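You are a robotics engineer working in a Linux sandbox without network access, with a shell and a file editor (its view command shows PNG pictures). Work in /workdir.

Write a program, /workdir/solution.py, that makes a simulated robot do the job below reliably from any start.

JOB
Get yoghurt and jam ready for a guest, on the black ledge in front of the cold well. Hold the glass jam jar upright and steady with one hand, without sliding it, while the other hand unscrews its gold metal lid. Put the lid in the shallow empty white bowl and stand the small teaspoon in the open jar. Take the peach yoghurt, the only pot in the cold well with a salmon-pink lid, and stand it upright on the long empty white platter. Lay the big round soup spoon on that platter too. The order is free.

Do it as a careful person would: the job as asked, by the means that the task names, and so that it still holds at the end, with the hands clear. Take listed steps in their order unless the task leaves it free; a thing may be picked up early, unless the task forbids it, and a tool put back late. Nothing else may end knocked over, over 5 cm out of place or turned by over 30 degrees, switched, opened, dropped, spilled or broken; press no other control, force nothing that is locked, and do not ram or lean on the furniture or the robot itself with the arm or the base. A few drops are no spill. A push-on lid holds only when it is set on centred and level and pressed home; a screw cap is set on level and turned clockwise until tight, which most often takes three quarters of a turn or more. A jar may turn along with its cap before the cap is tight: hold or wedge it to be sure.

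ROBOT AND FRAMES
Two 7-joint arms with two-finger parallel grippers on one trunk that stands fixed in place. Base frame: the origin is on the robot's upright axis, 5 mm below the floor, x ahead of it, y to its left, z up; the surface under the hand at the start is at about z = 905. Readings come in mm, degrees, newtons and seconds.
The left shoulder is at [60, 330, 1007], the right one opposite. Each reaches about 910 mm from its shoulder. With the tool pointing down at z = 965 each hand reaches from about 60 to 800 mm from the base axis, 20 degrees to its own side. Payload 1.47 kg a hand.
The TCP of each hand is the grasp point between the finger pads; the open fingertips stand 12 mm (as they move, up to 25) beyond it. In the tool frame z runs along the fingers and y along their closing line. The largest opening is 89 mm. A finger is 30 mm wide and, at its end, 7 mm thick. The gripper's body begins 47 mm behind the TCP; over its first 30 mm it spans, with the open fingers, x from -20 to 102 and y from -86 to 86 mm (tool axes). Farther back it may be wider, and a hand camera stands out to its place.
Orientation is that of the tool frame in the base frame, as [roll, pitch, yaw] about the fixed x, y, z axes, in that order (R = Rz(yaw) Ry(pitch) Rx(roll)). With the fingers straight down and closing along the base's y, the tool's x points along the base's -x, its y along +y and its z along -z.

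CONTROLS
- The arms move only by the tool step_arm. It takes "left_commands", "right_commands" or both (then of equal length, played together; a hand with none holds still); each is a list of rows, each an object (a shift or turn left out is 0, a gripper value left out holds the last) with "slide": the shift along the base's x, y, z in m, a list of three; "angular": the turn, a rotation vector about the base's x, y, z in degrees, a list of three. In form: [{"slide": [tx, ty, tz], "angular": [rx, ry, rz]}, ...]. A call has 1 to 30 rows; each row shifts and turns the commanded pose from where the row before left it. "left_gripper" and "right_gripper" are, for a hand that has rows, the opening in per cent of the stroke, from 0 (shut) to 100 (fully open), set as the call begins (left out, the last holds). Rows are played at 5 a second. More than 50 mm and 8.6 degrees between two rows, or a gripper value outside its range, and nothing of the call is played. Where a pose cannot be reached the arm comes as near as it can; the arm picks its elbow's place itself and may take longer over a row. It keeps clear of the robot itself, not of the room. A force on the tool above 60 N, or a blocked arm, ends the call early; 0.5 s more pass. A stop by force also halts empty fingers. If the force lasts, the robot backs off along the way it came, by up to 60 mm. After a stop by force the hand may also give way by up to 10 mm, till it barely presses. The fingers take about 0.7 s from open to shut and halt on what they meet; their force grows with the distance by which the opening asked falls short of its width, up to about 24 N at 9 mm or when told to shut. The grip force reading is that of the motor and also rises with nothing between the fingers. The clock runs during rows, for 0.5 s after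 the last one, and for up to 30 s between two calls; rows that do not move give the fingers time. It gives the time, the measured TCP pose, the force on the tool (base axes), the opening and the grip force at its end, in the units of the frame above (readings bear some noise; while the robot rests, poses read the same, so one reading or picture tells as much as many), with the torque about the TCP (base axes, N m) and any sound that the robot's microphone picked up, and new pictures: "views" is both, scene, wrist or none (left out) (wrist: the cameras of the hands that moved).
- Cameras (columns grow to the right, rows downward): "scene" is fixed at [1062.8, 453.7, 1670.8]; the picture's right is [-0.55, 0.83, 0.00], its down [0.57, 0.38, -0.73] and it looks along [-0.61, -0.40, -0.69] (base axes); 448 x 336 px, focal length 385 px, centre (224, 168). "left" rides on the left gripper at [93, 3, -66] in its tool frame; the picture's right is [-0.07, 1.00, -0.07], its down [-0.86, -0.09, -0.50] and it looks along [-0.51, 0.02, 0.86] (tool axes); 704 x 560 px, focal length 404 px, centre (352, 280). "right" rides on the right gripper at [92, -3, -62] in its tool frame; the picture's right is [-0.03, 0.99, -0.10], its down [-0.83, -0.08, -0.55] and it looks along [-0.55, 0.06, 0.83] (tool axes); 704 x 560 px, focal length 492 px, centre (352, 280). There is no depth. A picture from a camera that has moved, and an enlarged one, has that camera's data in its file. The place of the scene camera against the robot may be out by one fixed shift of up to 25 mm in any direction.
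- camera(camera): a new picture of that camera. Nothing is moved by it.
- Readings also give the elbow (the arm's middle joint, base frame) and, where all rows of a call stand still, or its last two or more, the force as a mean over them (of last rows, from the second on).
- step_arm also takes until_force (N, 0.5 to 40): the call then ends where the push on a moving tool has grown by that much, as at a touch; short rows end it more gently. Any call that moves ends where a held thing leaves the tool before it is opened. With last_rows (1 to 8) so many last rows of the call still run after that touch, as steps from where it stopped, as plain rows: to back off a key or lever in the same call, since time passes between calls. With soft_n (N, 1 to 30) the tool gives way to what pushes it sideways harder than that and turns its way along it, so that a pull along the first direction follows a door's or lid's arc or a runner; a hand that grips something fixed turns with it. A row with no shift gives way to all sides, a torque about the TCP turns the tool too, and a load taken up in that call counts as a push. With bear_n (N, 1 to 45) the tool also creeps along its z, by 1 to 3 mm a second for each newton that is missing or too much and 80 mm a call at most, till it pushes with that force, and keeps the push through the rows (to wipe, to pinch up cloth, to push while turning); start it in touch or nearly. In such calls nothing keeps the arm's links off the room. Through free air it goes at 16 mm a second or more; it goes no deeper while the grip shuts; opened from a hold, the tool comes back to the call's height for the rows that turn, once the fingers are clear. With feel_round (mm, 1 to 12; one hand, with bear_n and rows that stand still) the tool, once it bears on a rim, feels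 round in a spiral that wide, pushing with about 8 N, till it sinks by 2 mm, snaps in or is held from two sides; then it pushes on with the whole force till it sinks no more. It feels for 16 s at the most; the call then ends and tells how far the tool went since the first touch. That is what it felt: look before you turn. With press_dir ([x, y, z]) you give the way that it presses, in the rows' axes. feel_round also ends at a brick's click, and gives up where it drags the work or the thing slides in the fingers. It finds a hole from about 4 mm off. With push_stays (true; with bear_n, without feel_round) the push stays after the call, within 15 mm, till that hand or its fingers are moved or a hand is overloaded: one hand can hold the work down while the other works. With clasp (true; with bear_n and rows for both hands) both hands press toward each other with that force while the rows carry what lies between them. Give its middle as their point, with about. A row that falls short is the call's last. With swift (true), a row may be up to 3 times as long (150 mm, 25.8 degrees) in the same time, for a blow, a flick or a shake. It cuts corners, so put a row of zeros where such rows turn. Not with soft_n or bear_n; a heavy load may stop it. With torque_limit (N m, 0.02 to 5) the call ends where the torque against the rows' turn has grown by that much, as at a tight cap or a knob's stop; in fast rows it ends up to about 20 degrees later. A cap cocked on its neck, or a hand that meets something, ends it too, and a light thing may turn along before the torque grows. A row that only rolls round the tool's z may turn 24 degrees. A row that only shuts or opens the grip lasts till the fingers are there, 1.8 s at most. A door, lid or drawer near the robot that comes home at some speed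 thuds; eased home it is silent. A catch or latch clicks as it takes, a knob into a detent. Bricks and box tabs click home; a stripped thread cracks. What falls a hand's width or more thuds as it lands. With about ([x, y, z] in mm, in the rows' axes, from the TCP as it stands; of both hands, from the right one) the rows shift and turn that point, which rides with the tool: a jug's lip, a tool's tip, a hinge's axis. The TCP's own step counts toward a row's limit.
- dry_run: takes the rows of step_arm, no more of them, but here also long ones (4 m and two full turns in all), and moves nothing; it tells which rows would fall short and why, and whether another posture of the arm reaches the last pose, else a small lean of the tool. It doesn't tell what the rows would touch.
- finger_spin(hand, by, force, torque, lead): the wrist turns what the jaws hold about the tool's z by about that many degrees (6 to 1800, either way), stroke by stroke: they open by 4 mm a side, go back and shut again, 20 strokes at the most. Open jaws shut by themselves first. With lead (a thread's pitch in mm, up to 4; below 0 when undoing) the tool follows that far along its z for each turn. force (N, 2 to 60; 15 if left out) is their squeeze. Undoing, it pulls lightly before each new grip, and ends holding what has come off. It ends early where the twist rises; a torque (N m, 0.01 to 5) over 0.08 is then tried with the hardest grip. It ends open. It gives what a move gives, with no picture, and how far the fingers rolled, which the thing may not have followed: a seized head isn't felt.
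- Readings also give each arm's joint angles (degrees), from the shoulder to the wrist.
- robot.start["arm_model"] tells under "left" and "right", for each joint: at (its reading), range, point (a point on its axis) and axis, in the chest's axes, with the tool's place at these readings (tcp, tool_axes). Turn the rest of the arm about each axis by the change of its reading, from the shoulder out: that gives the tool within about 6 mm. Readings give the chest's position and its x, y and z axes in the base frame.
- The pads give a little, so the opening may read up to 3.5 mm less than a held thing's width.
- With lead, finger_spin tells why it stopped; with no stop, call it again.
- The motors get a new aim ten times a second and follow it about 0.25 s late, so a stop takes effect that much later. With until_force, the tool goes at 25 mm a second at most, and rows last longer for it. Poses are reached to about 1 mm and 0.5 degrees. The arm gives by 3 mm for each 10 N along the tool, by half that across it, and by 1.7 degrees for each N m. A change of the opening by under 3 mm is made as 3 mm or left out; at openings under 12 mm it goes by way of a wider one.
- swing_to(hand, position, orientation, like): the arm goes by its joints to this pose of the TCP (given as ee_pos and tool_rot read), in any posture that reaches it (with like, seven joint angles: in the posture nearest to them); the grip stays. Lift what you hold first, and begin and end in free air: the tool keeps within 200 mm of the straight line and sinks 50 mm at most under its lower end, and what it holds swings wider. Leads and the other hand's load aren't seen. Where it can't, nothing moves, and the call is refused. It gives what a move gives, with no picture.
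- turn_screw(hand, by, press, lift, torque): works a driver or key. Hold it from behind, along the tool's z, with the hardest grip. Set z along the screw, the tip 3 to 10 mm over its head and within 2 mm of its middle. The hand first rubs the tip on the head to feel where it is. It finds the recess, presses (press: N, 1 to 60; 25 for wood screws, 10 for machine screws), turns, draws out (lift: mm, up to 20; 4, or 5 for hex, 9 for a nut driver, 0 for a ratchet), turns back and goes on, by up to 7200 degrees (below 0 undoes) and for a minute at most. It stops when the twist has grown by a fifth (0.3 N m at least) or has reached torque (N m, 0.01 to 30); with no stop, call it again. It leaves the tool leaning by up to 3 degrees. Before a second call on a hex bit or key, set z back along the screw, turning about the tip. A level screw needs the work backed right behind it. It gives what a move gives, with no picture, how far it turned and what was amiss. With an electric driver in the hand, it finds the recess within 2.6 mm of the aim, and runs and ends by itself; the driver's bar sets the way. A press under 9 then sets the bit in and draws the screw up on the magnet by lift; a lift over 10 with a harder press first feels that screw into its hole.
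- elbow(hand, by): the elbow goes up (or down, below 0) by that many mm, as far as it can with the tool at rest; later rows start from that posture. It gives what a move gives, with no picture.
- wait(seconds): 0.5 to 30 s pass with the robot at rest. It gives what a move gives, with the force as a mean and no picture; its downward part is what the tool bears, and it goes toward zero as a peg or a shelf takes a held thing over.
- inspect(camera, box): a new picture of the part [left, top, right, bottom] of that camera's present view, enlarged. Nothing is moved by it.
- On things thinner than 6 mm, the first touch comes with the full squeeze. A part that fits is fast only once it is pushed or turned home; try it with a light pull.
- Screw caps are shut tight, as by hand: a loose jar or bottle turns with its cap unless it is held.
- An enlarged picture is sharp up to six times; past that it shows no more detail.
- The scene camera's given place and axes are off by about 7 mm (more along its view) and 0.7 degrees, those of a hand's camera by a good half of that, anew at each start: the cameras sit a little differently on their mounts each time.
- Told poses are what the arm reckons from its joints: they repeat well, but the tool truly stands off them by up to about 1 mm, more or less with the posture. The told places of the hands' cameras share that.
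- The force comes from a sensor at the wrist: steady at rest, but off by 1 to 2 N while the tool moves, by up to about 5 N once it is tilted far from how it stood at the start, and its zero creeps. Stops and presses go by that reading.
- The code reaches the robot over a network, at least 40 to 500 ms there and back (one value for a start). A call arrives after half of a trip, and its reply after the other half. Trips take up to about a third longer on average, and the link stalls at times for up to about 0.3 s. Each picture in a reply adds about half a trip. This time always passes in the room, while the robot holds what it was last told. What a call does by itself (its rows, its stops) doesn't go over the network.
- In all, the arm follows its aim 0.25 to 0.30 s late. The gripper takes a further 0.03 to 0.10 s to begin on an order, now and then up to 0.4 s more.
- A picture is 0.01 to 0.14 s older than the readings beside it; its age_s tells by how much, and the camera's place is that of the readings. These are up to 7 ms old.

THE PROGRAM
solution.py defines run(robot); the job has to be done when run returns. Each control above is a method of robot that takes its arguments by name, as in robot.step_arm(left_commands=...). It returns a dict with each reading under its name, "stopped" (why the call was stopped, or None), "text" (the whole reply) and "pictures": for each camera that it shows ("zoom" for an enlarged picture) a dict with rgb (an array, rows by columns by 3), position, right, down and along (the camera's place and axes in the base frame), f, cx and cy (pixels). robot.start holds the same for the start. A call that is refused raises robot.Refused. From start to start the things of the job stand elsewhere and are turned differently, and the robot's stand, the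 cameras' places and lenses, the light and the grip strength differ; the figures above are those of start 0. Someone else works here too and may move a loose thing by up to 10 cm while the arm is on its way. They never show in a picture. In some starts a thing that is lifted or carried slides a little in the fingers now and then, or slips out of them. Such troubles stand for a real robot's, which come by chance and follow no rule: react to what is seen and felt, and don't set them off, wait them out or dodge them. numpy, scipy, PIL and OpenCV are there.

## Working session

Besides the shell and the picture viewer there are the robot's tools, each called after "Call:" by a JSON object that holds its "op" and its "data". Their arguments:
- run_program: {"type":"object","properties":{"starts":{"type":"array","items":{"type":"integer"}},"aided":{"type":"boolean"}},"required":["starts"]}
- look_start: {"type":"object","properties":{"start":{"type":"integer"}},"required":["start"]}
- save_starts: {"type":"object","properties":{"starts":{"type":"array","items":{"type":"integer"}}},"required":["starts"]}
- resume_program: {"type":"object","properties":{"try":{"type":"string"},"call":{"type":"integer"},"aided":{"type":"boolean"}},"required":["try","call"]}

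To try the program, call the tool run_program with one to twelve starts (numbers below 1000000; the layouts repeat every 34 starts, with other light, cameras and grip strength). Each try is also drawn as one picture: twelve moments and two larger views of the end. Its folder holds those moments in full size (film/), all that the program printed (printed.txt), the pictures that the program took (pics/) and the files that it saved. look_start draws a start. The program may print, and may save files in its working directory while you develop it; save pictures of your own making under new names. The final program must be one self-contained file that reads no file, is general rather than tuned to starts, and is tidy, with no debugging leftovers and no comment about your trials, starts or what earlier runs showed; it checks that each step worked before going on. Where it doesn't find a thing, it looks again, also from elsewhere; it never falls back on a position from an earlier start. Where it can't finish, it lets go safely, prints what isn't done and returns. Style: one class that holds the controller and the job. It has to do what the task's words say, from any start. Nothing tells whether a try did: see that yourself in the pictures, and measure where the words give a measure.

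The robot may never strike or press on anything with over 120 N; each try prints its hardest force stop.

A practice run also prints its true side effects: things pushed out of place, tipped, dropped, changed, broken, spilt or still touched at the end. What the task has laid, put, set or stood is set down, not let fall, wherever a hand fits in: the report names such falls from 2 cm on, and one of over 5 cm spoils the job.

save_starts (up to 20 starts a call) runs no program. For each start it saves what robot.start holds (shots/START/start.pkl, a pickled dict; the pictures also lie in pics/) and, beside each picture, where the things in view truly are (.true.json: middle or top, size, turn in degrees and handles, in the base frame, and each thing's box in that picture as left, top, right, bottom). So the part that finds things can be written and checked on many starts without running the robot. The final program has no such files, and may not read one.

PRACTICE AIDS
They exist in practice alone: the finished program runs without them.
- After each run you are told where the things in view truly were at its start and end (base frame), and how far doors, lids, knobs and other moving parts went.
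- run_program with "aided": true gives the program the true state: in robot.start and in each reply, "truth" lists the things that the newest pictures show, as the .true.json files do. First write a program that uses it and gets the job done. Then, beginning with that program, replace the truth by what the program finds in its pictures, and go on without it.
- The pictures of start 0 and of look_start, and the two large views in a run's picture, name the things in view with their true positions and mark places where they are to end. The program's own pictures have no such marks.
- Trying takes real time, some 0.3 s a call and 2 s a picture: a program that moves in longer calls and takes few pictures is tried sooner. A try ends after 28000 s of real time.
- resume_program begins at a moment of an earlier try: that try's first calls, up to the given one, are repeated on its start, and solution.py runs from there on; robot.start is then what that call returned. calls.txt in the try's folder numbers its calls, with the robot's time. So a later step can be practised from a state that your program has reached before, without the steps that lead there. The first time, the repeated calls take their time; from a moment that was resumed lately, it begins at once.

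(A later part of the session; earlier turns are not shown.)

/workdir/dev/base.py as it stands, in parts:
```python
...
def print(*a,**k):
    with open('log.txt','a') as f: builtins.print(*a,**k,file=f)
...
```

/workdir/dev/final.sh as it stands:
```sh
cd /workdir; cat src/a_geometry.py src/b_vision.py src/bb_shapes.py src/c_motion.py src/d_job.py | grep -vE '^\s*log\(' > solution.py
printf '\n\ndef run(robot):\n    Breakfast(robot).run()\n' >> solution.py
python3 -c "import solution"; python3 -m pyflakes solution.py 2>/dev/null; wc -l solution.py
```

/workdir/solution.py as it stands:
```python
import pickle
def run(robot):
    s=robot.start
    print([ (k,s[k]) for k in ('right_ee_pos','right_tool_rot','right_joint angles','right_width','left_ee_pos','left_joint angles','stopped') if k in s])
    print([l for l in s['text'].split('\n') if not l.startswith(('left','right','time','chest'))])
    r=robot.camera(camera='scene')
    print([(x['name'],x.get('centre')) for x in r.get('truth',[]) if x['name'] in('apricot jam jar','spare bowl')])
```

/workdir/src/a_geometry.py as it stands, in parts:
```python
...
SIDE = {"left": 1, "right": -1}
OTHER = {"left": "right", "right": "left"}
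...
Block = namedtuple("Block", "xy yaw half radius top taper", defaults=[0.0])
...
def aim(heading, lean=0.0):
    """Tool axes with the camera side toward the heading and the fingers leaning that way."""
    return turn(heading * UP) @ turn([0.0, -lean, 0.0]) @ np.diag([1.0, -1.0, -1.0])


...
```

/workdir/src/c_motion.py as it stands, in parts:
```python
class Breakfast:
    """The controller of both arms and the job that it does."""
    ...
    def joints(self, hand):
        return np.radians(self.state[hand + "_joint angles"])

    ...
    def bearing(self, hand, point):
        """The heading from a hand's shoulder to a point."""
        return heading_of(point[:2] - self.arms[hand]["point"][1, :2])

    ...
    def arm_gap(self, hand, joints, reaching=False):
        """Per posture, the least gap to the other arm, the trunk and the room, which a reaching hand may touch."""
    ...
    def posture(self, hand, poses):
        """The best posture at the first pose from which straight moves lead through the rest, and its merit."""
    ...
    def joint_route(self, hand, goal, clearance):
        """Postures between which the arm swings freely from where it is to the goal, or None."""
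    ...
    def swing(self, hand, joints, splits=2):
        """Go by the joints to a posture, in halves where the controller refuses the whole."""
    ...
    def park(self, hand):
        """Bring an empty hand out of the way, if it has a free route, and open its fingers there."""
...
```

Call:
{"op": "resume_program", "data": {"try": "031_start174", "call": 217, "aided": true}}

```text
start 174: the program ran to its end; ended at 456 s after 1 calls; force stops 0; side effects: none; picture: runs/033_start174/film.png
truly, at the start (base frame, mm): apricot jam jar middle [505.0, -102.0, 948.0], turned 75.0 degrees; lid middle [505.0, -102.0, 996.0], turned 75.0 degrees; spare bowl top [513.0, -306.0, 902.0], turned 112.0 degrees; teaspoon middle [496.0, -478.0, 903.0], turned -29.0 degrees; peach yoghurt pot middle [735.0, -309.0, 799.0], turned -19.0 degrees; spare platter middle [494.0, 162.0, 907.0], turned -91.0 degrees; soup spoon middle [344.0, 35.0, 906.0], turned -97.0 degrees; spare bowl middle [513.0, -306.0, 921.0], turned 112.0 degrees; fridge thermostat middle [288.0, -206.0, 786.0], turned to -25.0 degrees (shut -75.0, open 75.0); fridge switch middle [297.0, -121.0, 789.0], turned to 10.0 degrees (shut -10.0, open 10.0)
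truly, at the end (base frame, mm): apricot jam jar middle [505.0, -102.0, 948.0], turned 75.0 degrees; lid middle [512.0, -306.0, 909.0], turned 35.0 degrees; spare bowl top [513.0, -306.0, 902.0], turned 112.0 degrees; teaspoon middle [506.0, -102.0, 963.0], turned -144.0 degrees; peach yoghurt pot middle [491.0, 71.0, 933.0], turned -4.0 degrees; spare platter middle [494.0, 162.0, 907.0], turned -91.0 degrees; soup spoon middle [480.0, 198.0, 910.0], turned -92.0 degrees; spare bowl middle [513.0, -306.0, 921.0], turned 112.0 degrees; foil lid middle [491.0, 68.0, 967.0], its own corners [[463.0, 47.0, 967.0], [515.0, 43.0, 967.0], [519.0, 94.0, 967.0], [467.0, 98.0, 967.0]], 100% lying open; fridge switch middle [297.0, -121.0, 789.0], turned to 10.0 degrees (shut -10.0, open 10.0); fridge thermostat middle [288.0, -206.0, 786.0], turned to -25.0 degrees (shut -75.0, open 75.0); foil lid middle [627.0, -67.0, 824.0], its own corners [[599.0, -71.0, 826.0], [636.0, -96.0, 833.0], [656.0, -64.0, 822.0], [619.0, -41.0, 816.0]], 100% lying open; foil lid middle [657.0, -65.0, 825.0], its own corners [[646.0, -80.0, 847.0], [670.0, -42.0, 841.0], [668.0, -50.0, 802.0], [644.0, -86.0, 810.0]], 21% lying open; cream cheese portion middle [664.0, -70.0, 825.0], turned 56.0 degrees; foil lid middle [648.0, -26.0, 828.0], its own corners [[623.0, -26.0, 813.0], [638.0, -43.0, 852.0], [672.0, -25.0, 843.0], [656.0, -9.0, 806.0]], 64% lying open; foil lid middle [677.0, -88.0, 818.0], its own corners [[656.0, -73.0, 805.0], [659.0, -110.0, 832.0], [698.0, -103.0, 830.0], [693.0, -68.0, 805.0]], 98% lying open
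truly, parts that move: fridge thermostat turns from -75 (shut) to 75 (open) degrees: -25 at the start, -25 to -25 on the way, -25 at the end; fridge switch turns from -10 (shut) to 10 (open) degrees: 10 at the start, 10 to 10 on the way, 10 at the end; kitchen scale tare button slides from 0 (shut) to 2 (open) mm: -0 at the start, -0 to -0 on the way, -0 at the end; cold well thermostat turns from -75 (shut) to 75 (open) degrees: -25 at the start, -25 to -25 on the way, -25 at the end; cooling switch turns from -10 (shut) to 10 (open) degrees: 10 at the start, 10 to 10 on the way, 10 at the end; glass cupboard drawer slides from 0 (shut) to 475 (open) mm: 0 at the start, 0 to 0 on the way, 0 at the end
[('right_ee_pos', [440.1, -154.5, 1023.4]), ('right_tool_rot', [173.7, -88.9, 46.5]), ('right_joint angles', [151.0, 50.0, -132.5, 172.3, 148.9, 66.7, -127.7]), ('right_width', 48.5), ('left_ee_pos', [348.8, 38.1, 1114.6]), ('left_joint angles', [26.5, -48.1, 27.4, 152.8, 132.1, 5.4, -112.4]), ('stopped', None)]
[]
[('apricot jam jar', [505.0, -102.0, 948.0]), ('spare bowl', None), ('spare bowl', [513.0, -306.0, 921.0])]
```

Call:
{"op": "resume_program", "data": {"try": "031_start174", "call": 220, "aided": true}}

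```text
start 174: the program ran to its end; ended at 465 s after 1 calls; force stops 0; side effects: none; picture: runs/034_start174/film.png
truly, at the start (base frame, mm): apricot jam jar middle [505.0, -102.0, 948.0], turned 75.0 degrees; lid middle [505.0, -102.0, 996.0], turned 75.0 degrees; spare bowl top [513.0, -306.0, 902.0], turned 112.0 degrees; teaspoon middle [496.0, -478.0, 903.0], turned -29.0 degrees; peach yoghurt pot middle [735.0, -309.0, 799.0], turned -19.0 degrees; spare platter middle [494.0, 162.0, 907.0], turned -91.0 degrees; soup spoon middle [344.0, 35.0, 906.0], turned -97.0 degrees; spare bowl middle [513.0, -306.0, 921.0], turned 112.0 degrees; fridge thermostat middle [288.0, -206.0, 786.0], turned to -25.0 degrees (shut -75.0, open 75.0); fridge switch middle [297.0, -121.0, 789.0], turned to 10.0 degrees (shut -10.0, open 10.0)
truly, at the end (base frame, mm): apricot jam jar middle [505.0, -102.0, 948.0], turned 75.0 degrees; lid middle [512.0, -306.0, 909.0], turned 35.0 degrees; spare bowl top [513.0, -306.0, 902.0], turned 112.0 degrees; teaspoon middle [506.0, -102.0, 963.0], turned -144.0 degrees; peach yoghurt pot middle [491.0, 71.0, 933.0], turned -4.0 degrees; spare platter middle [494.0, 162.0, 907.0], turned -91.0 degrees; soup spoon middle [480.0, 198.0, 910.0], turned -92.0 degrees; spare bowl middle [513.0, -306.0, 921.0], turned 112.0 degrees; foil lid middle [491.0, 68.0, 967.0], its own corners [[463.0, 47.0, 967.0], [515.0, 43.0, 967.0], [519.0, 94.0, 967.0], [467.0, 98.0, 967.0]], 100% lying open; side plate middle [445.0, 797.0, 937.0], turned -96.0 degrees; side plate middle [445.0, 797.0, 931.0], turned -101.0 degrees; side plate middle [445.0, 797.0, 925.0], turned -89.0 degrees; foil lid middle [627.0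, -67.0, 824.0], its own corners [[599.0, -71.0, 826.0], [636.0, -96.0, 833.0], [656.0, -64.0, 822.0], [619.0, -41.0, 816.0]], 100% lying open; side plate middle [445.0, 797.0, 919.0], turned -89.0 degrees; side plate middle [445.0, 797.0, 913.0], turned -95.0 degrees; side plate middle [445.0, 797.0, 906.0], turned -109.0 degrees
truly, parts that move: fridge thermostat turns from -75 (shut) to 75 (open) degrees: -25 at the start, -25 to -25 on the way, -25 at the end; fridge switch turns from -10 (shut) to 10 (open) degrees: 10 at the start, 10 to 10 on the way, 10 at the end
[('right_ee_pos', [380.6, -232.6, 1080.4]), ('right_tool_rot', [-143.8, -73.5, 6.5]), ('right_joint angles', [146.3, 71.4, -165.1, 173.5, 94.0, 73.6, -89.2]), ('right_width', 48.5), ('left_ee_pos', [270.3, 559.5, 1177.3]), ('left_joint angles', [-46.6, -36.4, -0.7, 116.9, -0.1, 89.5, -2.3]), ('stopped', None)]
[]
[('apricot jam jar', [505.0, -102.0, 948.0]), ('spare bowl', None), ('spare bowl', [513.0, -306.0, 921.0])]
```

Call:
{"op": "resume_program", "data": {"try": "031_start174", "call": 221, "aided": true}}

```text
start 174: the program ran to its end; ended at 471 s after 1 calls; force stops 0; side effects: none; picture: runs/035_start174/film.png
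truly, at the start (base frame, mm): apricot jam jar middle [505.0, -102.0, 948.0], turned 75.0 degrees; lid middle [505.0, -102.0, 996.0], turned 75.0 degrees; spare bowl top [513.0, -306.0, 902.0], turned 112.0 degrees; teaspoon middle [496.0, -478.0, 903.0], turned -29.0 degrees; peach yoghurt pot middle [735.0, -309.0, 799.0], turned -19.0 degrees; spare platter middle [494.0, 162.0, 907.0], turned -91.0 degrees; soup spoon middle [344.0, 35.0, 906.0], turned -97.0 degrees; spare bowl middle [513.0, -306.0, 921.0], turned 112.0 degrees; fridge thermostat middle [288.0, -206.0, 786.0], turned to -25.0 degrees (shut -75.0, open 75.0); fridge switch middle [297.0, -121.0, 789.0], turned to 10.0 degrees (shut -10.0, open 10.0)
truly, at the end (base frame, mm): apricot jam jar middle [505.0, -102.0, 948.0], turned 75.0 degrees; lid middle [512.0, -306.0, 909.0], turned 35.0 degrees; spare bowl top [513.0, -306.0, 902.0], turned 112.0 degrees; teaspoon middle [506.0, -102.0, 963.0], turned -144.0 degrees; peach yoghurt pot middle [491.0, 71.0, 933.0], turned -4.0 degrees; spare platter middle [494.0, 162.0, 907.0], turned -91.0 degrees; soup spoon middle [480.0, 198.0, 910.0], turned -92.0 degrees; spare bowl middle [513.0, -306.0, 921.0], turned 112.0 degrees; foil lid middle [491.0, 68.0, 967.0], its own corners [[463.0, 47.0, 967.0], [515.0, 43.0, 967.0], [519.0, 94.0, 967.0], [467.0, 98.0, 967.0]], 100% lying open; foil lid middle [627.0, -67.0, 824.0], its own corners [[599.0, -71.0, 826.0], [636.0, -96.0, 833.0], [656.0, -64.0, 822.0], [619.0, -41.0, 816.0]], 100% lying open
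truly, parts that move: fridge thermostat turns from -75 (shut) to 75 (open) degrees: -25 at the start, -25 to -25 on the way, -25 at the end; fridge switch turns from -10 (shut) to 10 (open) degrees: 10 at the start, 10 to 10 on the way, 10 at the end
[('right_ee_pos', [347.6, -229.5, 1111.8]), ('right_tool_rot', [-150.6, -50.8, -10.8]), ('right_joint angles', [70.2, -60.1, -12.5, 147.5, 127.1, -50.5, -104.9]), ('right_width', 48.5), ('left_ee_pos', [270.3, 559.4, 1177.4]), ('left_joint angles', [-46.7, -36.4, -0.7, 116.9, -0.1, 89.4, -2.3]), ('stopped', None)]
[]
[('apricot jam jar', [505.0, -102.0, 948.0]), ('spare bowl', None), ('spare bowl', [513.0, -306.0, 921.0])]
```

```bash
cd /workdir && grep -A42 "CARRY teaspoon right 9" runs/032_start174/log.txt | grep -v "TRUE\|INHAND" | cut -c1-220 | head -24; echo; cat runs/030*/log.txt runs/025*/log.txt runs/032*/log.txt | grep -oE " off [0-9]+" | awk '{b=$2<5?0:$2<10?5:$2<20?10:$2<40?20:40; c[b]++} END{for(k in c) print k, c[k]}'
```

```text
CARRY teaspoon right 9 [ 503. -104. 1020.] 75 top 244
215 deliver/carry/move r 5  t 441.3 [433.1, -412.2, 949.0] [180, -12, 136] F [0.2, 1.0, -0.4] w 8.2 28.3 q [68, -33, -73, 125, -24, 76, -128]   
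216 deliver/carry/move r 24  t 447.0 [502.4, -104.1, 1141.1] [180, -89, 90] F [0.0, 1.0, 0.1] w 7.9 28.4 q [100, -62, -75, 128, 37, 41, -99]   
217 deliver/set_down/snapshot r 0 {'seconds': 0.5} t 448.5 [502.3, -104.0, 1141.1] [-178, -89, 88] F [0.3, 1.1, -0.3] w 7.9 27.6 q [100, -62, -75, 128, 37, 41, -99]   
218 deliver/set_down/snapshot camera {'camera': 'left'} 
CONFIRM jar [-0.3 -0.  -0. ] -0.0 0.73 seen 0.94
NOTE jar [ 502.  -101.4  897.4] -0.0 0.984 0.68
219 set_down/feel_down/move r 1  t 450.4 [502.3, -104.0, 1141.1] [-178, -89, 88] F [0.2, 1.1, -0.3] w 7.9 27.9 q [100, -62, -75, 128, 37, 41, -99]   
220 set_down/feel_down/move r 20 {'until_force': 3} t 455.4 [502.2, -103.9, 1043.2] [-177, -89, 87] F [0.4, 1.0, 0.1] w 7.9 28.0 q [103, -67, -86, 132, 34, 38, -109]   
221 set_down/feel_down/move r 7 {'until_force': 3} t 457.8 [501.9, -103.8, 1026.2] [-177, -89, 87] F [0.2, 1.3, -0.4] w 7.9 27.9 q [103, -68, -89, 133, 33, 37, -111]   
222 set_down/feel_down/move r 4 {'until_force': 3} t 459.6 [502.0, -104.0, 1022.6] [-178, -89, 88] F [0.1, 1.1, -0.4] w 7.9 27.8 q [104, -69, -89, 133, 33, 37, -111]   
FELT jar 2.3
223 deliver/set_down/snapshot r 0 {'seconds': 0.5} t 461.0 [502.1, -104.0, 1022.7] [-178, -89, 88] F [0.3, 1.1, -0.5] w 7.9 28.0 q [104, -69, -89, 133, 33, 37, -111]   
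224 deliver/set_down/snapshot camera {'camera': 'left'} 
CONFIRM jar [-0.8  1.7  0. ] -0.0 0.73 seen 0.37
225 deliver/set_down/grip r 1 {'right_gripper': 54.157303370786515} t 463.3 [502.1, -104.1, 1022.7] [-178, -89, 88] F [0.2, 1.1, -0.2] w 47.9 0.0 q [104, -69, -89, 133, 33, 37, -111]   
NOTE teaspoon [ 502.  -101.4  897.4] 91.0 1.0 0.0
226 set_down/back_out/move r 9  t 466.1 [502.6, -184.4, 1023.1] [-178, -89, 88] F [0.0, 1.2, -0.5] w 47.9 0.0 q [94, -68, -91, 130, 28, 50, -108]   
227 travel/<genexpr>/swing l 0  t 468.6 [465.2, 498.7, 1237.9] [-154, -63, 17] F [-0.3, -0.4, -0.1] w 86.8 0.1 q [4, -42, -10, 135, -66, 46, 58] off 0  
228 travel/<genexpr>/swing l 0  t 471.1 [270.4, 560.0, 1177.2] [-180, -10, 45] F [-0.3, -0.1, 0.0] w 86.8 0.1 q [-50, -36, 1, 117, 1, 89, -4] off 1  
229 travel/<genexpr>/swing r 0  t 472.8 [481.1, -222.8, 1101.3] [176, -87, 109] F [0.3, 1.2, -0.6] w 47.9 0.1 q [95, -65, -86, 115, 23, 75, -97] off 0  
230 travel/<genexpr>/swing r 0  t 475.7 [391.1, -163.2, 1170.7] [-165, -24, 47] F [0.3, 0.7, 0.1] w 47.9 0.1 q [76, -46, -39, 118, -10, 77, -9] off 2  
231 travel/<genexpr>/swing r 0  t 478.7 [341.7, -60.7, 1203.0] [-180, -50, -11] F [0.0, 0.7, 0.0] w 47.9 0.0 q [63, -30, 5, 122, -47, 80, 84] off 0  
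232 look_around/look/snapshot r 0 {'seconds': 0.5} t 480.2 [341.7, -60.9, 1203.1] [-180, -50, -11] F [0.0, 0.6, -0.1] w 47.9 0.1 q [63, -30, 5, 122, -47, 80, 84]   

0 1413
5 56
10 11
20 1
40 9
```

```bash
cd /workdir && for f in runs/02[2-9]*/log.txt runs/030*/log.txt runs/032*/log.txt; do grep -E "^[0-9]+ |^REFUSED" $f | grep -B1 -A1 -E " off ([2-9][0-9]|[0-9]{3})" | sed -E 's/F \[[^]]*\] w [0-9. ]+//; s/travel\/<genexpr>\///' | cut -c1-150 | sed "s|^|$(echo $f | cut -d/ -f2 | sed s/_start/:/) |"; done | head -90; cat runs/02[2-9]*/log.txt runs/030*/log.txt | grep REFUSED | cut -c1-200 | sed -E 's/[0-9.-]+/N/g' | sort | uniq -c
```

```text
022:13 69 open_jar/park/grip l 1 {'left_gripper': 100.0} t 117.7 [269.8, 560.5, 1173.4] [-180, -10, 45] q [-47, -37, -1, 118, 0, 89, -2]   
022:13 70 swing l 0  t 125.2 [179.4, 387.0, 1235.6] [-147, -31, 55] q [-1, -49, 18, 118, -32, 126, 57] off 52  
022:13 71 swing l 0  t 127.0 [388.5, 233.0, 1194.6] [-150, -68, 23] q [41, -26, 14, 127, -61, 101, 96] off 1  
022:2 71 swing l 0  t 126.5 [278.5, 567.7, 1363.0] [178, -2, 44] q [-45, 4, -5, 36, 3, 137, -3] off 1  
022:2 72 swing l 0  t 128.9 [490.0, 414.0, 1199.5] [-148, -31, 52] q [-9, 2, 21, 85, -42, 109, 65] off 20  
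022:2 73 swing l 0  t 131.4 [400.0, -14.7, 1027.9] [180, -80, 12] q [24, -1, 49, 134, -85, 79, 132] off 42  
022:2 74 shift/move/move l 14 {'until_force': 4} t 134.9 [400.7, -14.6, 957.4] [-180, -80, 12] q [27, 13, 48, 135, -92, 87, 143]   
023:108 216 take_flat/shift/move r 1  t 359.8 [470.2, -131.8, 929.5] [-180, -15, 164] q [-3, 10, 26, 112, 5, 72, -143]   
023:108 217 swing l 0  t 363.5 [444.6, 159.8, 1284.1] [162, -73, -27] q [-13, -23, 2, 115, -107, -58, 103] off 175  
023:108 218 swing l 0  t 369.0 [273.6, 44.8, 1127.1] [180, -75, -54] q [58, -57, 12, 157, 130, -10, -118] off 7  
023:111 270 look_around/look/snapshot camera {'camera': 'right'} 
023:111 271 swing r 0  t 461.4 [299.9, -244.5, 1190.3] [-180, -50, 41] q [-29, -42, 0, 127, -132, -78, 107] off 169  
023:111 272 look_around/look/snapshot r 0 {'seconds': 0.5} t 462.6 [300.0, -244.4, 1190.4] [180, -50, 41] q [-29, -42, 0, 127, -132, -78, 107]   
023:111 --
023:111 364 swing r 0  t 614.3 [269.5, -560.1, 1171.0] [180, -10, -45] q [-44, -37, -2, 118, -1, 89, -1] off 1  
023:111 365 swing r 0  t 620.3 [299.5, -244.0, 1189.6] [180, -50, 41] q [-29, -42, 0, 127, -132, -78, 107] off 171  
023:111 366 look_around/look/snapshot r 0 {'seconds': 0.5} t 621.4 [299.8, -244.1, 1189.7] [180, -50, 41] q [-29, -42, 0, 127, -132, -78, 107]   
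024:108 112 swing l 0  t 177.8 [499.6, -15.2, 1063.6] [127, -45, 30] q [73, -5, -22, 140, 45, -26, 4] off 1  
024:108 113 swing l 0  t 181.8 [216.0, -64.4, 1087.8] [74, -67, 70] q [69, -31, 24, 160, -111, 62, 164] off 177  
024:108 114 swing l 0  t 183.8 [65.8, -94.5, 903.7] [164, -29, -29] q [86, -16, 5, 153, -50, 21, 102] off 0  
025:118 70 swing l 0  t 124.7 [600.2, 122.1, 1072.2] [-167, -62, -37] q [34, -5, -14, 140, -2, -17, -6] off 3  
025:118 71 swing l 0  t 127.5 [340.9, -116.5, 1067.1] [-89, -76, -149] q [128, 68, -95, 150, -12, -80, 59] off 68  
025:118 72 swing l 0  t 129.3 [392.2, -147.1, 997.4] [-98, -81, -127] q [110, 41, -53, 140, 18, -67, 18] off 2  
025:118 --
025:118 108 swing l 0  t 202.8 [270.9, -150.9, 1125.0] [-179, -68, -44] q [100, -3, -8, 124, 91, -45, -68] off 0  
025:118 109 swing l 0  t 205.5 [266.0, -72.8, 1155.7] [107, -84, 21] q [10, -61, 54, 146, 154, 16, -104] off 111  
025:118 110 swing l 0  t 207.5 [384.1, -15.8, 1265.4] [139, -78, -14] q [-6, -50, 35, 136, 102, 38, -71] off 3  
025:118 --
025:118 167 take_flat/shift/move r 1  t 307.0 [329.4, -381.8, 934.4] [-180, 0, 175] q [50, -62, -50, 152, -43, 82, -145]   
025:118 168 swing l 0  t 308.4 [380.2, 469.1, 1186.9] [171, -19, 21] q [-39, -36, 4, 118, 16, 82, -16] off 30 stopped (right hand): the held thing left the to
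025:118 169 swing l 0  t 311.2 [540.0, 347.7, 1110.4] [178, -40, 0] q [-6, -27, 2, 136, 10, 31, -11] off 0  
025:118 170 swing l 0  t 313.3 [512.1, 102.5, 1064.3] [-176, -63, -31] q [29, -18, 0, 154, 6, -20, -7] off 1  
025:118 171 swing l 0  t 316.7 [271.9, -41.8, 1062.4] [176, -87, -56] q [151, -52, -73, 170, 20, -80, -55] off 91  
025:118 172 serve_teaspoon/look/snapshot r 0 {'seconds': 0.5} t 317.9 [329.7, -382.2, 935.6] [-180, 0, 175] q [50, -62, -49, 152, -43, 82, -145]   
025:118 --
025:118 203 swing l 0  t 379.9 [502.7, 87.2, 1066.2] [-174, -64, -34] q [31, -18, 1, 155, 11, -22, -11] off 2  
025:118 204 swing l 0  t 383.3 [272.9, -42.9, 1062.6] [178, -87, -58] q [151, -52, -73, 170, 20, -79, -56] off 91  
025:118 205 serve_teaspoon/look/snapshot r 0 {'seconds': 0.5} t 384.5 [336.2, -392.4, 936.0] [180, 0, -180] q [-48, -42, 31, 153, 23, 67, 146]   
025:118 --
025:118 236 swing l 0  t 450.3 [465.9, 33.6, 1066.9] [177, -65, -34] q [35, -18, -2, 156, -12, -23, 9] off 0  
025:118 237 swing l 0  t 453.6 [272.6, -44.3, 1062.2] [178, -87, -59] q [144, 64, -107, 168, -22, -84, 68] off 106  
025:118 238 serve_teaspoon/look/snapshot r 0 {'seconds': 0.5} t 454.8 [343.0, -393.2, 935.3] [180, 0, -178] q [-50, -42, 33, 152, 23, 66, 144]   
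025:121 71 swing l 0  t 129.9 [595.0, 67.8, 1076.7] [151, -53, 5] q [74, -4, -40, 130, 44, -7, -25] off 0  
025:121 72 swing l 0  t 134.2 [390.6, -80.6, 1108.1] [-137, -81, -67] q [-29, -69, 67, 147, -33, -22, 84] off 162  
025:121 73 swing l 0  t 137.1 [283.6, -67.1, 1355.7] [67, -53, 58] q [25, -39, 29, 144, 3, -33, 50] off 0  
030:125 108 swing r 0  t 186.3 [235.2, 88.2, 958.9] [177, -68, 35] q [117, 14, -17, 146, 79, -58, -22] off 2  
030:125 109 swing r 0  t 190.1 [237.3, 84.4, 961.4] [-109, -68, -30] q [173, 93, -90, 168, -15, -39, 125] off 98  
030:125 110 swing r 0  t 191.9 [201.4, 67.6, 834.0] [-138, -51, 4] q [145, 45, -53, 167, 20, -57, 73] off 3  
030:125 --
030:125 224 swing r 0  t 382.4 [435.5, -232.8, 1244.4] [-160, -53, 15] q [-11, -47, 6, 132, 48, 58, -43] off 0  
030:125 225 swing r 0  t 386.6 [342.3, -60.9, 1266.5] [-129, -86, 5] q [4, -40, 2, 144, -81, -52, 77] off 177  
030:125 226 swing r 0  t 391.7 [218.6, -48.4, 1102.3] [-172, -79, 50] q [59, -70, 24, 167, 134, -6, -109] off 15  
030:126 172 swing l 0  t 298.7 [380.4, 573.3, 1247.6] [-156, -52, 37] q [-17, -42, -2, 129, -47, 58, 42] off 0  
030:126 173 swing l 0  t 302.0 [481.7, 293.5, 1278.2] [-125, -85, -42] q [69, -32, -21, 134, 76, -66, -80] off 171  
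030:126 174 swing l 0  t 307.5 [282.8, 38.6, 1113.2] [179, -75, -50] q [53, -55, -12, 156, -139, -5, 128] off 7  
     14 REFUSED swing_to it found no way there; nothing moved
```

```bash
cd /workdir && python3 - <<'EOF'
import pickle,glob,numpy as np
s=pickle.load(open(sorted(glob.glob('shots/*/start.pkl'))[0],'rb'))
for h in ('left','right'):
    m=s['arm_model'][h]
    print(h,m['range'])
EOF
cat dev/mock.py | head -80
```

```text
left [[-175.0, 175.0], [-116.0, 118.0], [-175.0, 175.0], [-3.0, 181.0], [-175.0, 175.0], [-95.0, 178.0], [-175.0, 175.0]]
right [[-175.0, 175.0], [-116.0, 118.0], [-175.0, 175.0], [-3.0, 181.0], [-175.0, 175.0], [-95.0, 178.0], [-175.0, 175.0]]
"""Kinematic stand-in: checks the planner alone. usage: mock.py first last [jitter seed]"""
import sys,os,json,pickle,time,io,contextlib
os.environ['OMP_NUM_THREADS']=os.environ['OPENBLAS_NUM_THREADS']='1'
sys.path.insert(0,'/workdir')
import solution as S
from solution import *
class Mock:
    class Refused(Exception): pass
    def __init__(s,k):
        s.start=pickle.load(open(f'/workdir/shots/{k}/start.pkl','rb'));s.st={a:b for a,b in s.start.items() if a!='pictures'}
        s.arm={h:read_arm_model(s.start,h) for h in SIDE};s.q={h:np.radians(s.start[h+'_joint angles']) for h in SIDE};s.n=0;s.mingap=99
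        s.start={**s.start,**s.out()}
    def out(s,text=''):
        for h in SIDE:
            p,r=forward(s.arm[h],s.q[h])[:2]
            s.st.update({h+'_ee_pos':p[0],h+'_tool_rot':Rotation.from_matrix(r[0]).as_euler('xyz',degrees=True),h+'_joint angles':np.degrees(s.q[h])})
        s.n+=1
        return {**s.st,'stopped':None,'text':text}
    def wait(s,**k): return s.out()
    def dry_run(s,**k): return {'text':''}
    def swing_to(s,hand,like,**k): s.q[hand]=np.radians(like);return s.out()
    def step_arm(s,**k):
        h='left' if 'left_commands' in k else 'right';p,r=(x[0] for x in forward(s.arm[h],s.q[h])[:2]);t=''
        if h+'_gripper' in k: s.st[h+'_width']=k[h+'_gripper']*.89 or s.w;s.st[h+'_grasp_force']=0 if k[h+'_gripper'] else 25
        for row in k[h+'_commands']:
            p=p+1000*np.array(row.get('slide',[0,0,0]));r=turn(row.get('angular',[0,0,0]))@r
            q,ok=inverse(s.arm[h],s.q[h],(p,r),12);s.q[h]=q[0]
            if not ok[0]: t='out of reach';S.log('UNREACH',h,p.round())
        return s.out(t)
N={'apricot jam jar':'jar','lid':'lid','teaspoon':'teaspoon','peach yoghurt pot':'pot','spare platter':'platter','soup spoon':'soup spoon','spare bowl':'bowl'}
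class B(Breakfast):
    def snapshot(s,hand): return None
    def confirm(s,*a): pass
    def locate(s,n):
        if n in s.lost: S.log("LOOKED",n,len(s.look_around(s.places[n].foot))) if n!="teaspoon" else 0;s.lost.discard(n)
    def look_over(s): [s.look_around(s.places[n].foot) for n in ("jar","bowl","platter")]
    def feel_down(s,h,n,p,lo,hi): super().feel_down(h,n,p,max(lo,0),hi)
    def close_on(s,hand,name,w=0):
        s.robot.w={'jar':70,'lid':61,'pot':69}.get(name,8);super().close_on(hand,name)
    def survey(s):
        S.log('SWEEP',len(s.sweep()))
        T={};A=[]
        for c in ('scene','left','right'):
            for t in json.load(open(f'/workdir/shots/{s.k}/pics/000_{c}.true.json'))['things']:
                if 'centre' in t and t['name'] in N: T[N[t['name']]]=t
        if 'lid' not in T: T['lid']=dict(T['jar'],foot_top_z=[T['jar']['foot_top_z'][0]+93])
        s.table=T['lid']['foot_top_z'][0]-93;pot=np.array(T['pot']['centre']);h=T['pot']['yaw']+16+2
        if s.k in HEAD: h=HEAD[s.k]
        ahead,left=toward(h)[:2],toward(h+90)[:2];rear=pot[:2]@ahead-155;front=rear-288;end=pot[:2]@left-120
        s.room={"ledge": Block(ahead * (front + rear) / 2, h, ((rear - front) / 2, 2000), 0, s.table),
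            "counter": Block(ahead * (rear + 400) + left * (end - 800), h, (400, 800), 0, s.table + 20),
            "well": Block(ahead * (rear + 400), h, (400, 2000), 0, s.table - 45)}
        T.setdefault('bowl',dict(centre=[430,-520],yaw=0,foot_top_z=[s.table]))
        for i,j in product(range(4),range(2)):
            if i+j: s.room[f'p{i}{j}']=Block(pot[:2]+74.3*(i*ahead+j*left),0,36,36,s.table-64,0.15)
        for n,t in T.items():
            if n!='jar': s.note(n,Place(SHAPES[n],at(t['centre'],t['foot_top_z'][0]),t['yaw'],1,1))
        if s.k in REAL:
            import re
            for l in open(REAL[s.k]+'/log.txt'):
                f=[float(v) for v in re.findall(r'-?\d+\.?\d*',l)]
                if l.startswith('GRASP'): break
                if l.startswith('CAL'): s.table=f[0]
                if l.startswith('COUNTER'):
                    h,front,rear,end=f;ahead,left=toward(h)[:2],toward(h+90)[:2]
                    s.room.update({"ledge": Block(ahead * (front + rear) / 2, h, ((rear - front) / 2, 2000), 0, s.table),
            "counter": Block(ahead * (rear + 400) + left * (end - 800), h, (400, 800), 0, s.table + 20),
            "well": Block(ahead * (rear + 400), h, (400, 2000), 0, s.table - 45)})
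                if l.startswith('NOTE'):
                    n=l[5:l.index('[')-1];s.note(n,Place(SHAPES[n],np.array(f[:3]),*f[3:]))
        if s.seed:
            g=np.random.default_rng(s.seed*100+s.k)
            for n in g.permutation(['soup spoon','teaspoon','lid','bowl','platter','pot'])[:3]:
                old=s.places[n]
                for _ in range(50):
                    p=old._replace(foot=old.foot+g.uniform(40,100)*toward(g.uniform(0,360)))
                    pts=laid_out(p)[0];ok=plan_distance(s.room['well' if n=='pot' else 'ledge'],pts).max()<-8
                    if ok and all(plan_distance(b,pts).min()>12 for k,b in s.room.items() if k not in('ledge','well',n,'jar' if n=='lid' else '')): s.note(n,p);break
        s.lost.clear()
import glob
```

```bash
cd /workdir && cat > dev/exp_swing.py <<'EOF'


def run(robot):
    import json
    b=Breakfast(robot); out=[]
    b.room={"counter": Block(np.array([900.0, 0.0]), 0.0, (720.0, 2000.0), 0.0, 1060)}
    seed=int(abs(robot.start['left_ee_pos'][0])*10)
    g=np.random.default_rng(seed)
    for h in SIDE: b.park(h)
    def sw(h,q):
        q0=b.joints(h);t0=b.state['time_s']
        ok=b.swing(h,q,0)
        off=np.degrees(np.abs(b.joints(h)-q)).max()
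        out.append(dict(h=h,q0=np.degrees(q0).round(1).tolist(),like=np.degrees(q).round(1).tolist(),q=np.degrees(b.joints(h)).round(1).tolist(),ok=bool(ok),dt=b.state['time_s']-t0,other=np.degrees(b.joints(OTHER[h])).tolist(),stopped=b.state['stopped']))
        return ok and off<15
    for n in range(60):
        h='left' if n<30 else 'right'
        if n==30:
            for _ in range(3): b.park('left')
        for _ in range(50):
            p=np.array([g.uniform(250,560),SIDE[h]*g.uniform(-150,550),g.uniform(1140,1260)])
            pose=p,aim(b.bearing(h,p)+g.normal()*50,g.choice([0,20,50,75,85]))
            q=b.posture(h,[pose])[0]
            if q is None or b.arm_gap(h,q)[0]<25: continue
            route=b.joint_route(h,q,25)
            if route: break
        for q in route:
            s=b.joints(h);c=1+int(np.abs(q-s)[:6].max()/1.2)
            if not all(sw(h,x) for x in np.linspace(s,q,c+1)[1:]): break
    json.dump(out,open('sw.json','w'))
    print(len(out))
EOF
sh dev/final.sh; cat dev/exp_swing.py >> solution.py
```

```text
1492 solution.py
```

Call:
{"op": "run_program", "data": {"starts": [1,2,3,4,5,6], "aided": true}}

```text
start 1: the program ran to its end; ended at 278 s after 127 calls; force stops 0; side effects: none; picture: runs/036_start1/film.png
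truly, at the start (base frame, mm): apricot jam jar middle [368.0, 104.0, 946.0], turned -22.0 degrees; lid middle [368.0, 104.0, 995.0], turned 9.0 degrees; spare bowl top [441.0, -251.0, 901.0], turned -68.0 degrees; teaspoon middle [389.0, -67.0, 902.0], turned -146.0 degrees; jam top [368.0, 104.0, 899.0], turned -22.0 degrees; peach yoghurt pot middle [734.0, -216.0, 798.0], turned -14.0 degrees; spare platter middle [420.0, 366.0, 905.0], turned -86.0 degrees; soup spoon middle [293.0, 319.0, 904.0], turned -88.0 degrees; spare bowl middle [441.0, -251.0, 920.0], turned -68.0 degrees; fridge switch middle [281.0, -69.0, 787.0], turned to 10.0 degrees (shut -10.0, open 10.0); fridge thermostat middle [280.0, -155.0, 785.0], turned to -25.0 degrees (shut -75.0, open 75.0); foil lid middle [605.0, 14.0, 822.0], its own corners [[577.0, 8.0, 824.0], [616.0, -13.0, 831.0], [633.0, 21.0, 821.0], [594.0, 40.0, 814.0]], 100% lying open; cream cheese portion middle [605.0, 12.0, 814.0], turned -26.0 degrees; foil lid middle [621.0, 58.0, 826.0], its own corners [[597.0, 55.0, 811.0], [614.0, 40.0, 850.0], [646.0, 61.0, 841.0], [628.0, 75.0, 804.0]], 64% lying open; foil lid middle [634.0, 19.0, 823.0], its own corners [[625.0, 4.0, 845.0], [645.0, 43.0, 839.0], [644.0, 35.0, 801.0], [624.0, -3.0, 808.0]], 21% lying open; cream cheese portion middle [625.0, 52.0, 822.0], turned -39.0 degrees
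truly, at the end (base frame, mm): apricot jam jar middle [368.0, 104.0, 946.0], turned -22.0 degrees; lid middle [368.0, 104.0, 995.0], turned 9.0 degrees; teaspoon middle [389.0, -67.0, 902.0], turned -146.0 degrees; jam top [368.0, 104.0, 899.0], turned -22.0 degrees; peach yoghurt pot middle [734.0, -216.0, 798.0], turned -14.0 degrees; spare platter middle [420.0, 366.0, 905.0], turned -86.0 degrees; soup spoon middle [293.0, 319.0, 904.0], turned -88.0 degrees; spare bowl middle [441.0, -251.0, 920.0], turned -68.0 degrees; side plate middle [343.0, 858.0, 936.0], turned -91.0 degrees; foil lid middle [605.0, 14.0, 822.0], its own corners [[577.0, 8.0, 824.0], [616.0, -13.0, 831.0], [633.0, 21.0, 821.0], [594.0, 40.0, 814.0]], 100% lying open; canopy light switch middle [237.0, 524.0, 787.0], turned to 10.0 degrees (shut -10.0, open 10.0); side plate middle [343.0, 858.0, 929.0], turned -96.0 degrees; cream cheese portion middle [605.0, 12.0, 814.0], turned -26.0 degrees; side plate middle [343.0, 858.0, 923.0], turned -84.0 degrees; foil lid middle [634.0, 19.0, 823.0], its own corners [[625.0, 4.0, 845.0], [645.0, 43.0, 839.0], [644.0, 35.0, 801.0], [624.0, -3.0, 808.0]], 21% lying open; foil lid middle [621.0, 58.0, 826.0], its own corners [[597.0, 55.0, 811.0], [614.0, 40.0, 850.0], [646.0, 61.0, 841.0], [628.0, 75.0, 804.0]], 64% lying open
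truly, parts that move: fridge switch turns from -10 (shut) to 10 (open) degrees: 10 at the start, 10 to 10 on the way, 10 at the end; fridge thermostat turns from -75 (shut) to 75 (open) degrees: -25 at the start, -25 to -25 on the way, -25 at the end; canopy light switch turns from -10 (shut) to 10 (open) degrees: 10 at the start, 10 to 10 on the way, 10 at the end; cooling switch turns from -10 (shut) to 10 (open) degrees: 10 at the start, 10 to 10 on the way, 10 at the end; cold well thermostat turns from -75 (shut) to 75 (open) degrees: -25 at the start, -25 to -25 on the way, -25 at the end; kitchen scale tare button slides from 0 (shut) to 2 (open) mm: -0 at the start, -0 to -0 on the way, -0 at the end
123

start 2: the program crashed; ended at 234 s after 108 calls; force stops 0; side effects: none; picture: runs/036_start2/film.png
truly, at the start (base frame, mm): apricot jam jar middle [479.0, 2.0, 944.0], turned 108.0 degrees; lid middle [479.0, 2.0, 992.0], turned 142.0 degrees; spare bowl top [461.0, -328.0, 899.0], turned 14.0 degrees; teaspoon middle [325.0, -359.0, 900.0], turned 88.0 degrees; peach yoghurt pot middle [717.0, -197.0, 796.0], turned -16.0 degrees; spare platter middle [415.0, 366.0, 903.0], turned 105.0 degrees; soup spoon middle [323.0, 31.0, 902.0], turned -80.0 degrees; spare bowl middle [461.0, -328.0, 917.0], turned 14.0 degrees; fridge thermostat middle [267.0, -114.0, 783.0], turned to -25.0 degrees (shut -75.0, open 75.0); foil lid middle [599.0, 40.0, 820.0], its own corners [[570.0, 35.0, 822.0], [609.0, 11.0, 829.0], [627.0, 45.0, 818.0], [589.0, 66.0, 812.0]], 100% lying open; foil lid middle [617.0, 82.0, 824.0], its own corners [[593.0, 80.0, 809.0], [609.0, 65.0, 848.0], [642.0, 84.0, 839.0], [625.0, 99.0, 802.0]], 64%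 lying open; fridge switch middle [272.0, -29.0, 785.0], turned to 10.0 degrees (shut -10.0, open 10.0); foil lid middle [615.0, 112.0, 818.0], its own corners [[594.0, 131.0, 812.0], [601.0, 86.0, 809.0], [637.0, 94.0, 825.0], [628.0, 137.0, 827.0]], 100% lying open; cream cheese portion middle [620.0, 76.0, 820.0], turned -41.0 degrees; cream cheese portion middle [619.0, 113.0, 810.0], turned -79.0 degrees
truly, at the end (base frame, mm): apricot jam jar middle [479.0, 2.0, 944.0], turned 108.0 degrees; lid middle [479.0, 2.0, 992.0], turned 142.0 degrees; spare bowl top [461.0, -328.0, 899.0], turned 14.0 degrees; teaspoon middle [325.0, -359.0, 900.0], turned 88.0 degrees; peach yoghurt pot middle [717.0, -197.0, 796.0], turned -16.0 degrees; spare platter middle [415.0, 366.0, 903.0], turned 105.0 degrees; soup spoon middle [323.0, 31.0, 902.0], turned -80.0 degrees; spare bowl middle [461.0, -328.0, 917.0], turned 14.0 degrees
truly, parts that move: fridge thermostat turns from -75 (shut) to 75 (open) degrees: -25 at the start, -25 to -25 on the way, -25 at the end; fridge switch turns from -10 (shut) to 10 (open) degrees: 10 at the start, 10 to 10 on the way, 10 at the end; kitchen scale tare button slides from 0 (shut) to 2 (open) mm: -0 at the start, -0 to -0 on the way, -0 at the end
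Traceback (most recent call last):
  File "solution.py", line 1519, in run
    for q in route:
             ^^^^^
TypeError: 'NoneType' object is not iterable

start 3: the program ran to its end; ended at 288 s after 123 calls; force stops 0; side effects: none; picture: runs/036_start3/film.png
truly, at the start (base frame, mm): apricot jam jar middle [535.0, 39.0, 949.0], turned -165.0 degrees; lid middle [535.0, 39.0, 998.0], turned -77.0 degrees; spare bowl top [387.0, -362.0, 904.0], turned -29.0 degrees; teaspoon middle [420.0, 128.0, 905.0], turned -119.0 degrees; jam top [535.0, 39.0, 902.0], turned -165.0 degrees; peach yoghurt pot middle [754.0, -299.0, 801.0], turned -24.0 degrees; spare platter middle [555.0, 374.0, 908.0], turned -96.0 degrees; soup spoon middle [408.0, 343.0, 907.0], turned -95.0 degrees; spare bowl middle [387.0, -362.0, 923.0], turned -29.0 degrees; fridge switch middle [335.0, -72.0, 790.0], turned to 10.0 degrees (shut -10.0, open 10.0); fridge thermostat middle [319.0, -156.0, 788.0], turned to -25.0 degrees (shut -75.0, open 75.0); cold well thermostat middle [375.0, 361.0, 788.0], turned to -25.0 degrees (shut -75.0, open 75.0); cooling switch middle [391.0, 445.0, 790.0], turned to 10.0 degrees (shut -10.0, open 10.0); foil lid middle [668.0, -49.0, 825.0], its own corners [[640.0, -50.0, 827.0], [674.0, -78.0, 834.0], [697.0, -47.0, 823.0], [662.0, -21.0, 817.0]], 100% lying open
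truly, at the end (base frame, mm): apricot jam jar middle [535.0, 39.0, 949.0], turned -165.0 degrees; lid middle [535.0, 39.0, 998.0], turned -77.0 degrees; spare bowl top [387.0, -362.0, 904.0], turned -29.0 degrees; teaspoon middle [420.0, 128.0, 905.0], turned -119.0 degrees; jam top [535.0, 39.0, 902.0], turned -165.0 degrees; peach yoghurt pot middle [754.0, -299.0, 801.0], turned -24.0 degrees; spare platter middle [555.0, 374.0, 908.0], turned -96.0 degrees; soup spoon middle [408.0, 343.0, 907.0], turned -95.0 degrees; kitchen scale tare button middle [545.0, -622.0, 917.0], slid to -0.0 (shut 0.0, open 2.0); kitchen scale middle [645.0, -602.0, 907.0], turned -111.0 degrees; spare bowl middle [387.0, -362.0, 923.0], turned -29.0 degrees; cereal bowl middle [610.0, -746.0, 932.0], turned -96.0 degrees; canopy light switch middle [399.0, 520.0, 790.0], turned to 10.0 degrees (shut -10.0, open 10.0); cooling switch middle [391.0, 445.0, 790.0], turned to 10.0 degrees (shut -10.0, open 10.0); milk jug middle [821.0, -748.0, 948.0], turned -76.0 degrees
truly, parts that move: fridge switch turns from -10 (shut) to 10 (open) degrees: 10 at the start, 10 to 10 on the way, 10 at the end; fridge thermostat turns from -75 (shut) to 75 (open) degrees: -25 at the start, -25 to -25 on the way, -25 at the end; cold well thermostat turns from -75 (shut) to 75 (open) degrees: -25 at the start, -25 to -25 on the way, -25 at the end; cooling switch turns from -10 (shut) to 10 (open) degrees: 10 at the start, 10 to 10 on the way, 10 at the end; canopy light switch turns from -10 (shut) to 10 (open) degrees: 10 at the start, 10 to 10 on the way, 10 at the end; glass cupboard drawer slides from 0 (shut) to 475 (open) mm: 0 at the start, 0 to 0 on the way, 0 at the end; kitchen scale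 tare button slides from 0 (shut) to 2 (open) mm: -0 at the start, -0 to -0 on the way, -0 at the end
119

start 4: the program crashed; ended at 79 s after 36 calls; force stops 0; side effects: none; picture: runs/036_start4/film.png
truly, at the start (base frame, mm): apricot jam jar middle [505.0, -102.0, 948.0], turned 75.0 degrees; lid middle [505.0, -102.0, 996.0], turned 75.0 degrees; spare bowl top [513.0, -306.0, 902.0], turned 112.0 degrees; teaspoon middle [496.0, -478.0, 903.0], turned -29.0 degrees; jam top [505.0, -102.0, 900.0], turned 75.0 degrees; peach yoghurt pot middle [735.0, -309.0, 799.0], turned -19.0 degrees; spare platter middle [494.0, 162.0, 907.0], turned -91.0 degrees; soup spoon middle [344.0, 35.0, 906.0], turned -97.0 degrees; spare bowl middle [513.0, -306.0, 921.0], turned 112.0 degrees; fridge thermostat middle [288.0, -206.0, 786.0], turned to -25.0 degrees (shut -75.0, open 75.0); fridge switch middle [297.0, -121.0, 789.0], turned to 10.0 degrees (shut -10.0, open 10.0)
truly, at the end (base frame, mm): apricot jam jar middle [505.0, -102.0, 948.0], turned 75.0 degrees; lid middle [505.0, -102.0, 996.0], turned 75.0 degrees; spare bowl top [513.0, -306.0, 902.0], turned 112.0 degrees; teaspoon middle [496.0, -478.0, 903.0], turned -29.0 degrees; jam top [505.0, -102.0, 900.0], turned 75.0 degrees; peach yoghurt pot middle [735.0, -309.0, 799.0], turned -19.0 degrees; spare platter middle [494.0, 162.0, 907.0], turned -91.0 degrees; soup spoon middle [344.0, 35.0, 906.0], turned -97.0 degrees; cold well thermostat middle [298.0, 314.0, 786.0], turned to -25.0 degrees (shut -75.0, open 75.0); spare bowl middle [513.0, -306.0, 921.0], turned 112.0 degrees
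truly, parts that move: fridge thermostat turns from -75 (shut) to 75 (open) degrees: -25 at the start, -25 to -25 on the way, -25 at the end; fridge switch turns from -10 (shut) to 10 (open) degrees: 10 at the start, 10 to 10 on the way, 10 at the end; kitchen scale tare button slides from 0 (shut) to 2 (open) mm: -0 at the start, -0 to -0 on the way, -0 at the end; cold well thermostat turns from -75 (shut) to 75 (open) degrees: -25 at the start, -25 to -25 on the way, -25 at the end
Traceback (most recent call last):
  File "solution.py", line 1519, in run
    for q in route:
             ^^^^^
TypeError: 'NoneType' object is not iterable

start 5: the program ran to its end; ended at 318 s after 136 calls; force stops 0; side effects: none; picture: runs/036_start5/film.png
truly, at the start (base frame, mm): apricot jam jar middle [354.0, -208.0, 948.0], turned 30.0 degrees; lid middle [354.0, -208.0, 997.0], turned 94.0 degrees; spare bowl top [366.0, -578.0, 902.0], turned -102.0 degrees; teaspoon middle [288.0, -386.0, 903.0], turned -18.0 degrees; peach yoghurt pot middle [677.0, -382.0, 799.0], turned -25.0 degrees; spare platter middle [460.0, 61.0, 907.0], turned -97.0 degrees; soup spoon middle [335.0, 33.0, 906.0], turned -104.0 degrees; spare bowl middle [366.0, -578.0, 921.0], turned -102.0 degrees; foil lid middle [620.0, -91.0, 828.0], its own corners [[596.0, -89.0, 813.0], [609.0, -107.0, 852.0], [644.0, -92.0, 843.0], [630.0, -75.0, 806.0]], 64% lying open; foil lid middle [595.0, -130.0, 824.0], its own corners [[566.0, -131.0, 826.0], [601.0, -159.0, 833.0], [624.0, -129.0, 822.0], [590.0, -103.0, 816.0]], 100% lying open; foil lid middle [622.0, -61.0, 822.0], its own corners [[604.0, -39.0, 815.0], [605.0, -84.0, 812.0], [641.0, -82.0, 828.0],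 [639.0, -39.0, 831.0]], 100% lying open; cream cheese portion middle [622.0, -97.0, 824.0], turned -50.0 degrees; cream cheese portion middle [595.0, -132.0, 816.0], turned -38.0 degrees; fridge switch middle [262.0, -149.0, 789.0], turned to 10.0 degrees (shut -10.0, open 10.0); foil lid middle [625.0, -131.0, 824.0], its own corners [[612.0, -145.0, 846.0], [641.0, -110.0, 841.0], [638.0, -118.0, 802.0], [610.0, -151.0, 809.0]], 21% lying open; cream cheese portion middle [631.0, -136.0, 825.0], turned 50.0 degrees
truly, at the end (base frame, mm): apricot jam jar middle [354.0, -208.0, 948.0], turned 30.0 degrees; lid middle [354.0, -208.0, 997.0], turned 94.0 degrees; spare bowl top [366.0, -578.0, 902.0], turned -102.0 degrees; teaspoon middle [288.0, -386.0, 903.0], turned -18.0 degrees; peach yoghurt pot middle [677.0, -382.0, 799.0], turned -25.0 degrees; spare platter middle [460.0, 61.0, 907.0], turned -97.0 degrees; soup spoon middle [335.0, 33.0, 906.0], turned -104.0 degrees; spare bowl middle [366.0, -578.0, 921.0], turned -102.0 degrees; side plate middle [503.0, 748.0, 937.0], turned -102.0 degrees; side plate middle [503.0, 748.0, 931.0], turned -107.0 degrees; side plate middle [503.0, 748.0, 925.0], turned -95.0 degrees; side plate middle [504.0, 748.0, 919.0], turned -95.0 degrees; side plate middle [504.0, 748.0, 912.0], turned -101.0 degrees; side plate middle [503.0, 748.0, 906.0], turned -115.0 degrees; kitchen scale tare button middle [496.0, -637.0, 915.0], slid to -0.0 (shut 0.0, open 2.0)
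truly, parts that move: fridge switch turns from -10 (shut) to 10 (open) degrees: 10 at the start, 10 to 10 on the way, 10 at the end; kitchen scale tare button slides from 0 (shut) to 2 (open) mm: -0 at the start, -0 to -0 on the way, -0 at the end; cold well thermostat turns from -75 (shut) to 75 (open) degrees: -25 at the start, -25 to -25 on the way, -25 at the end; fridge thermostat turns from -75 (shut) to 75 (open) degrees: -25 at the start, -25 to -25 on the way, -25 at the end
132

start 6: the program ran to its end; ended at 279 s after 116 calls; force stops 0; side effects: none; picture: runs/036_start6/film.png
truly, at the start (base frame, mm): apricot jam jar middle [389.0, -120.0, 951.0], turned -4.0 degrees; lid middle [389.0, -120.0, 1000.0], turned 78.0 degrees; spare bowl top [512.0, -333.0, 905.0], turned 99.0 degrees; teaspoon middle [513.0, -144.0, 907.0], turned -16.0 degrees; jam top [389.0, -120.0, 903.0], turned -4.0 degrees; peach yoghurt pot middle [778.0, -188.0, 802.0], turned -16.0 degrees; spare platter middle [492.0, 245.0, 910.0], turned -88.0 degrees; soup spoon middle [355.0, 191.0, 909.0], turned -84.0 degrees; spare bowl middle [512.0, -333.0, 924.0], turned 99.0 degrees; fridge thermostat middle [327.0, -109.0, 790.0], turned to -25.0 degrees (shut -75.0, open 75.0); fridge switch middle [331.0, -23.0, 792.0], turned to 10.0 degrees (shut -10.0, open 10.0); kitchen scale tare button middle [621.0, -421.0, 919.0], slid to -0.0 (shut 0.0, open 2.0)
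truly, at the end (base frame, mm): apricot jam jar middle [389.0, -120.0, 951.0], turned -4.0 degrees; lid middle [389.0, -120.0, 1000.0], turned 78.0 degrees; spare bowl top [512.0, -333.0, 905.0], turned 99.0 degrees; teaspoon middle [513.0, -144.0, 907.0], turned -16.0 degrees; jam top [389.0, -120.0, 903.0], turned -4.0 degrees; peach yoghurt pot middle [778.0, -188.0, 802.0], turned -16.0 degrees; spare platter middle [492.0, 245.0, 910.0], turned -88.0 degrees; soup spoon middle [355.0, 191.0, 909.0], turned -84.0 degrees; cold well thermostat middle [308.0, 411.0, 790.0], turned to -25.0 degrees (shut -75.0, open 75.0); side plate middle [428.0, 901.0, 940.0], turned -93.0 degrees
truly, parts that move: fridge thermostat turns from -75 (shut) to 75 (open) degrees: -25 at the start, -25 to -25 on the way, -25 at the end; fridge switch turns from -10 (shut) to 10 (open) degrees: 10 at the start, 10 to 10 on the way, 10 at the end; kitchen scale tare button slides from 0 (shut) to 2 (open) mm: -0 at the start, -0 to -0 on the way, -0 at the end; cold well thermostat turns from -75 (shut) to 75 (open) degrees: -25 at the start, -25 to -25 on the way, -25 at the end; glass cupboard drawer slides from 0 (shut) to 475 (open) mm: 0 at the start, 0 to 0 on the way, 0 at the end
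111
```

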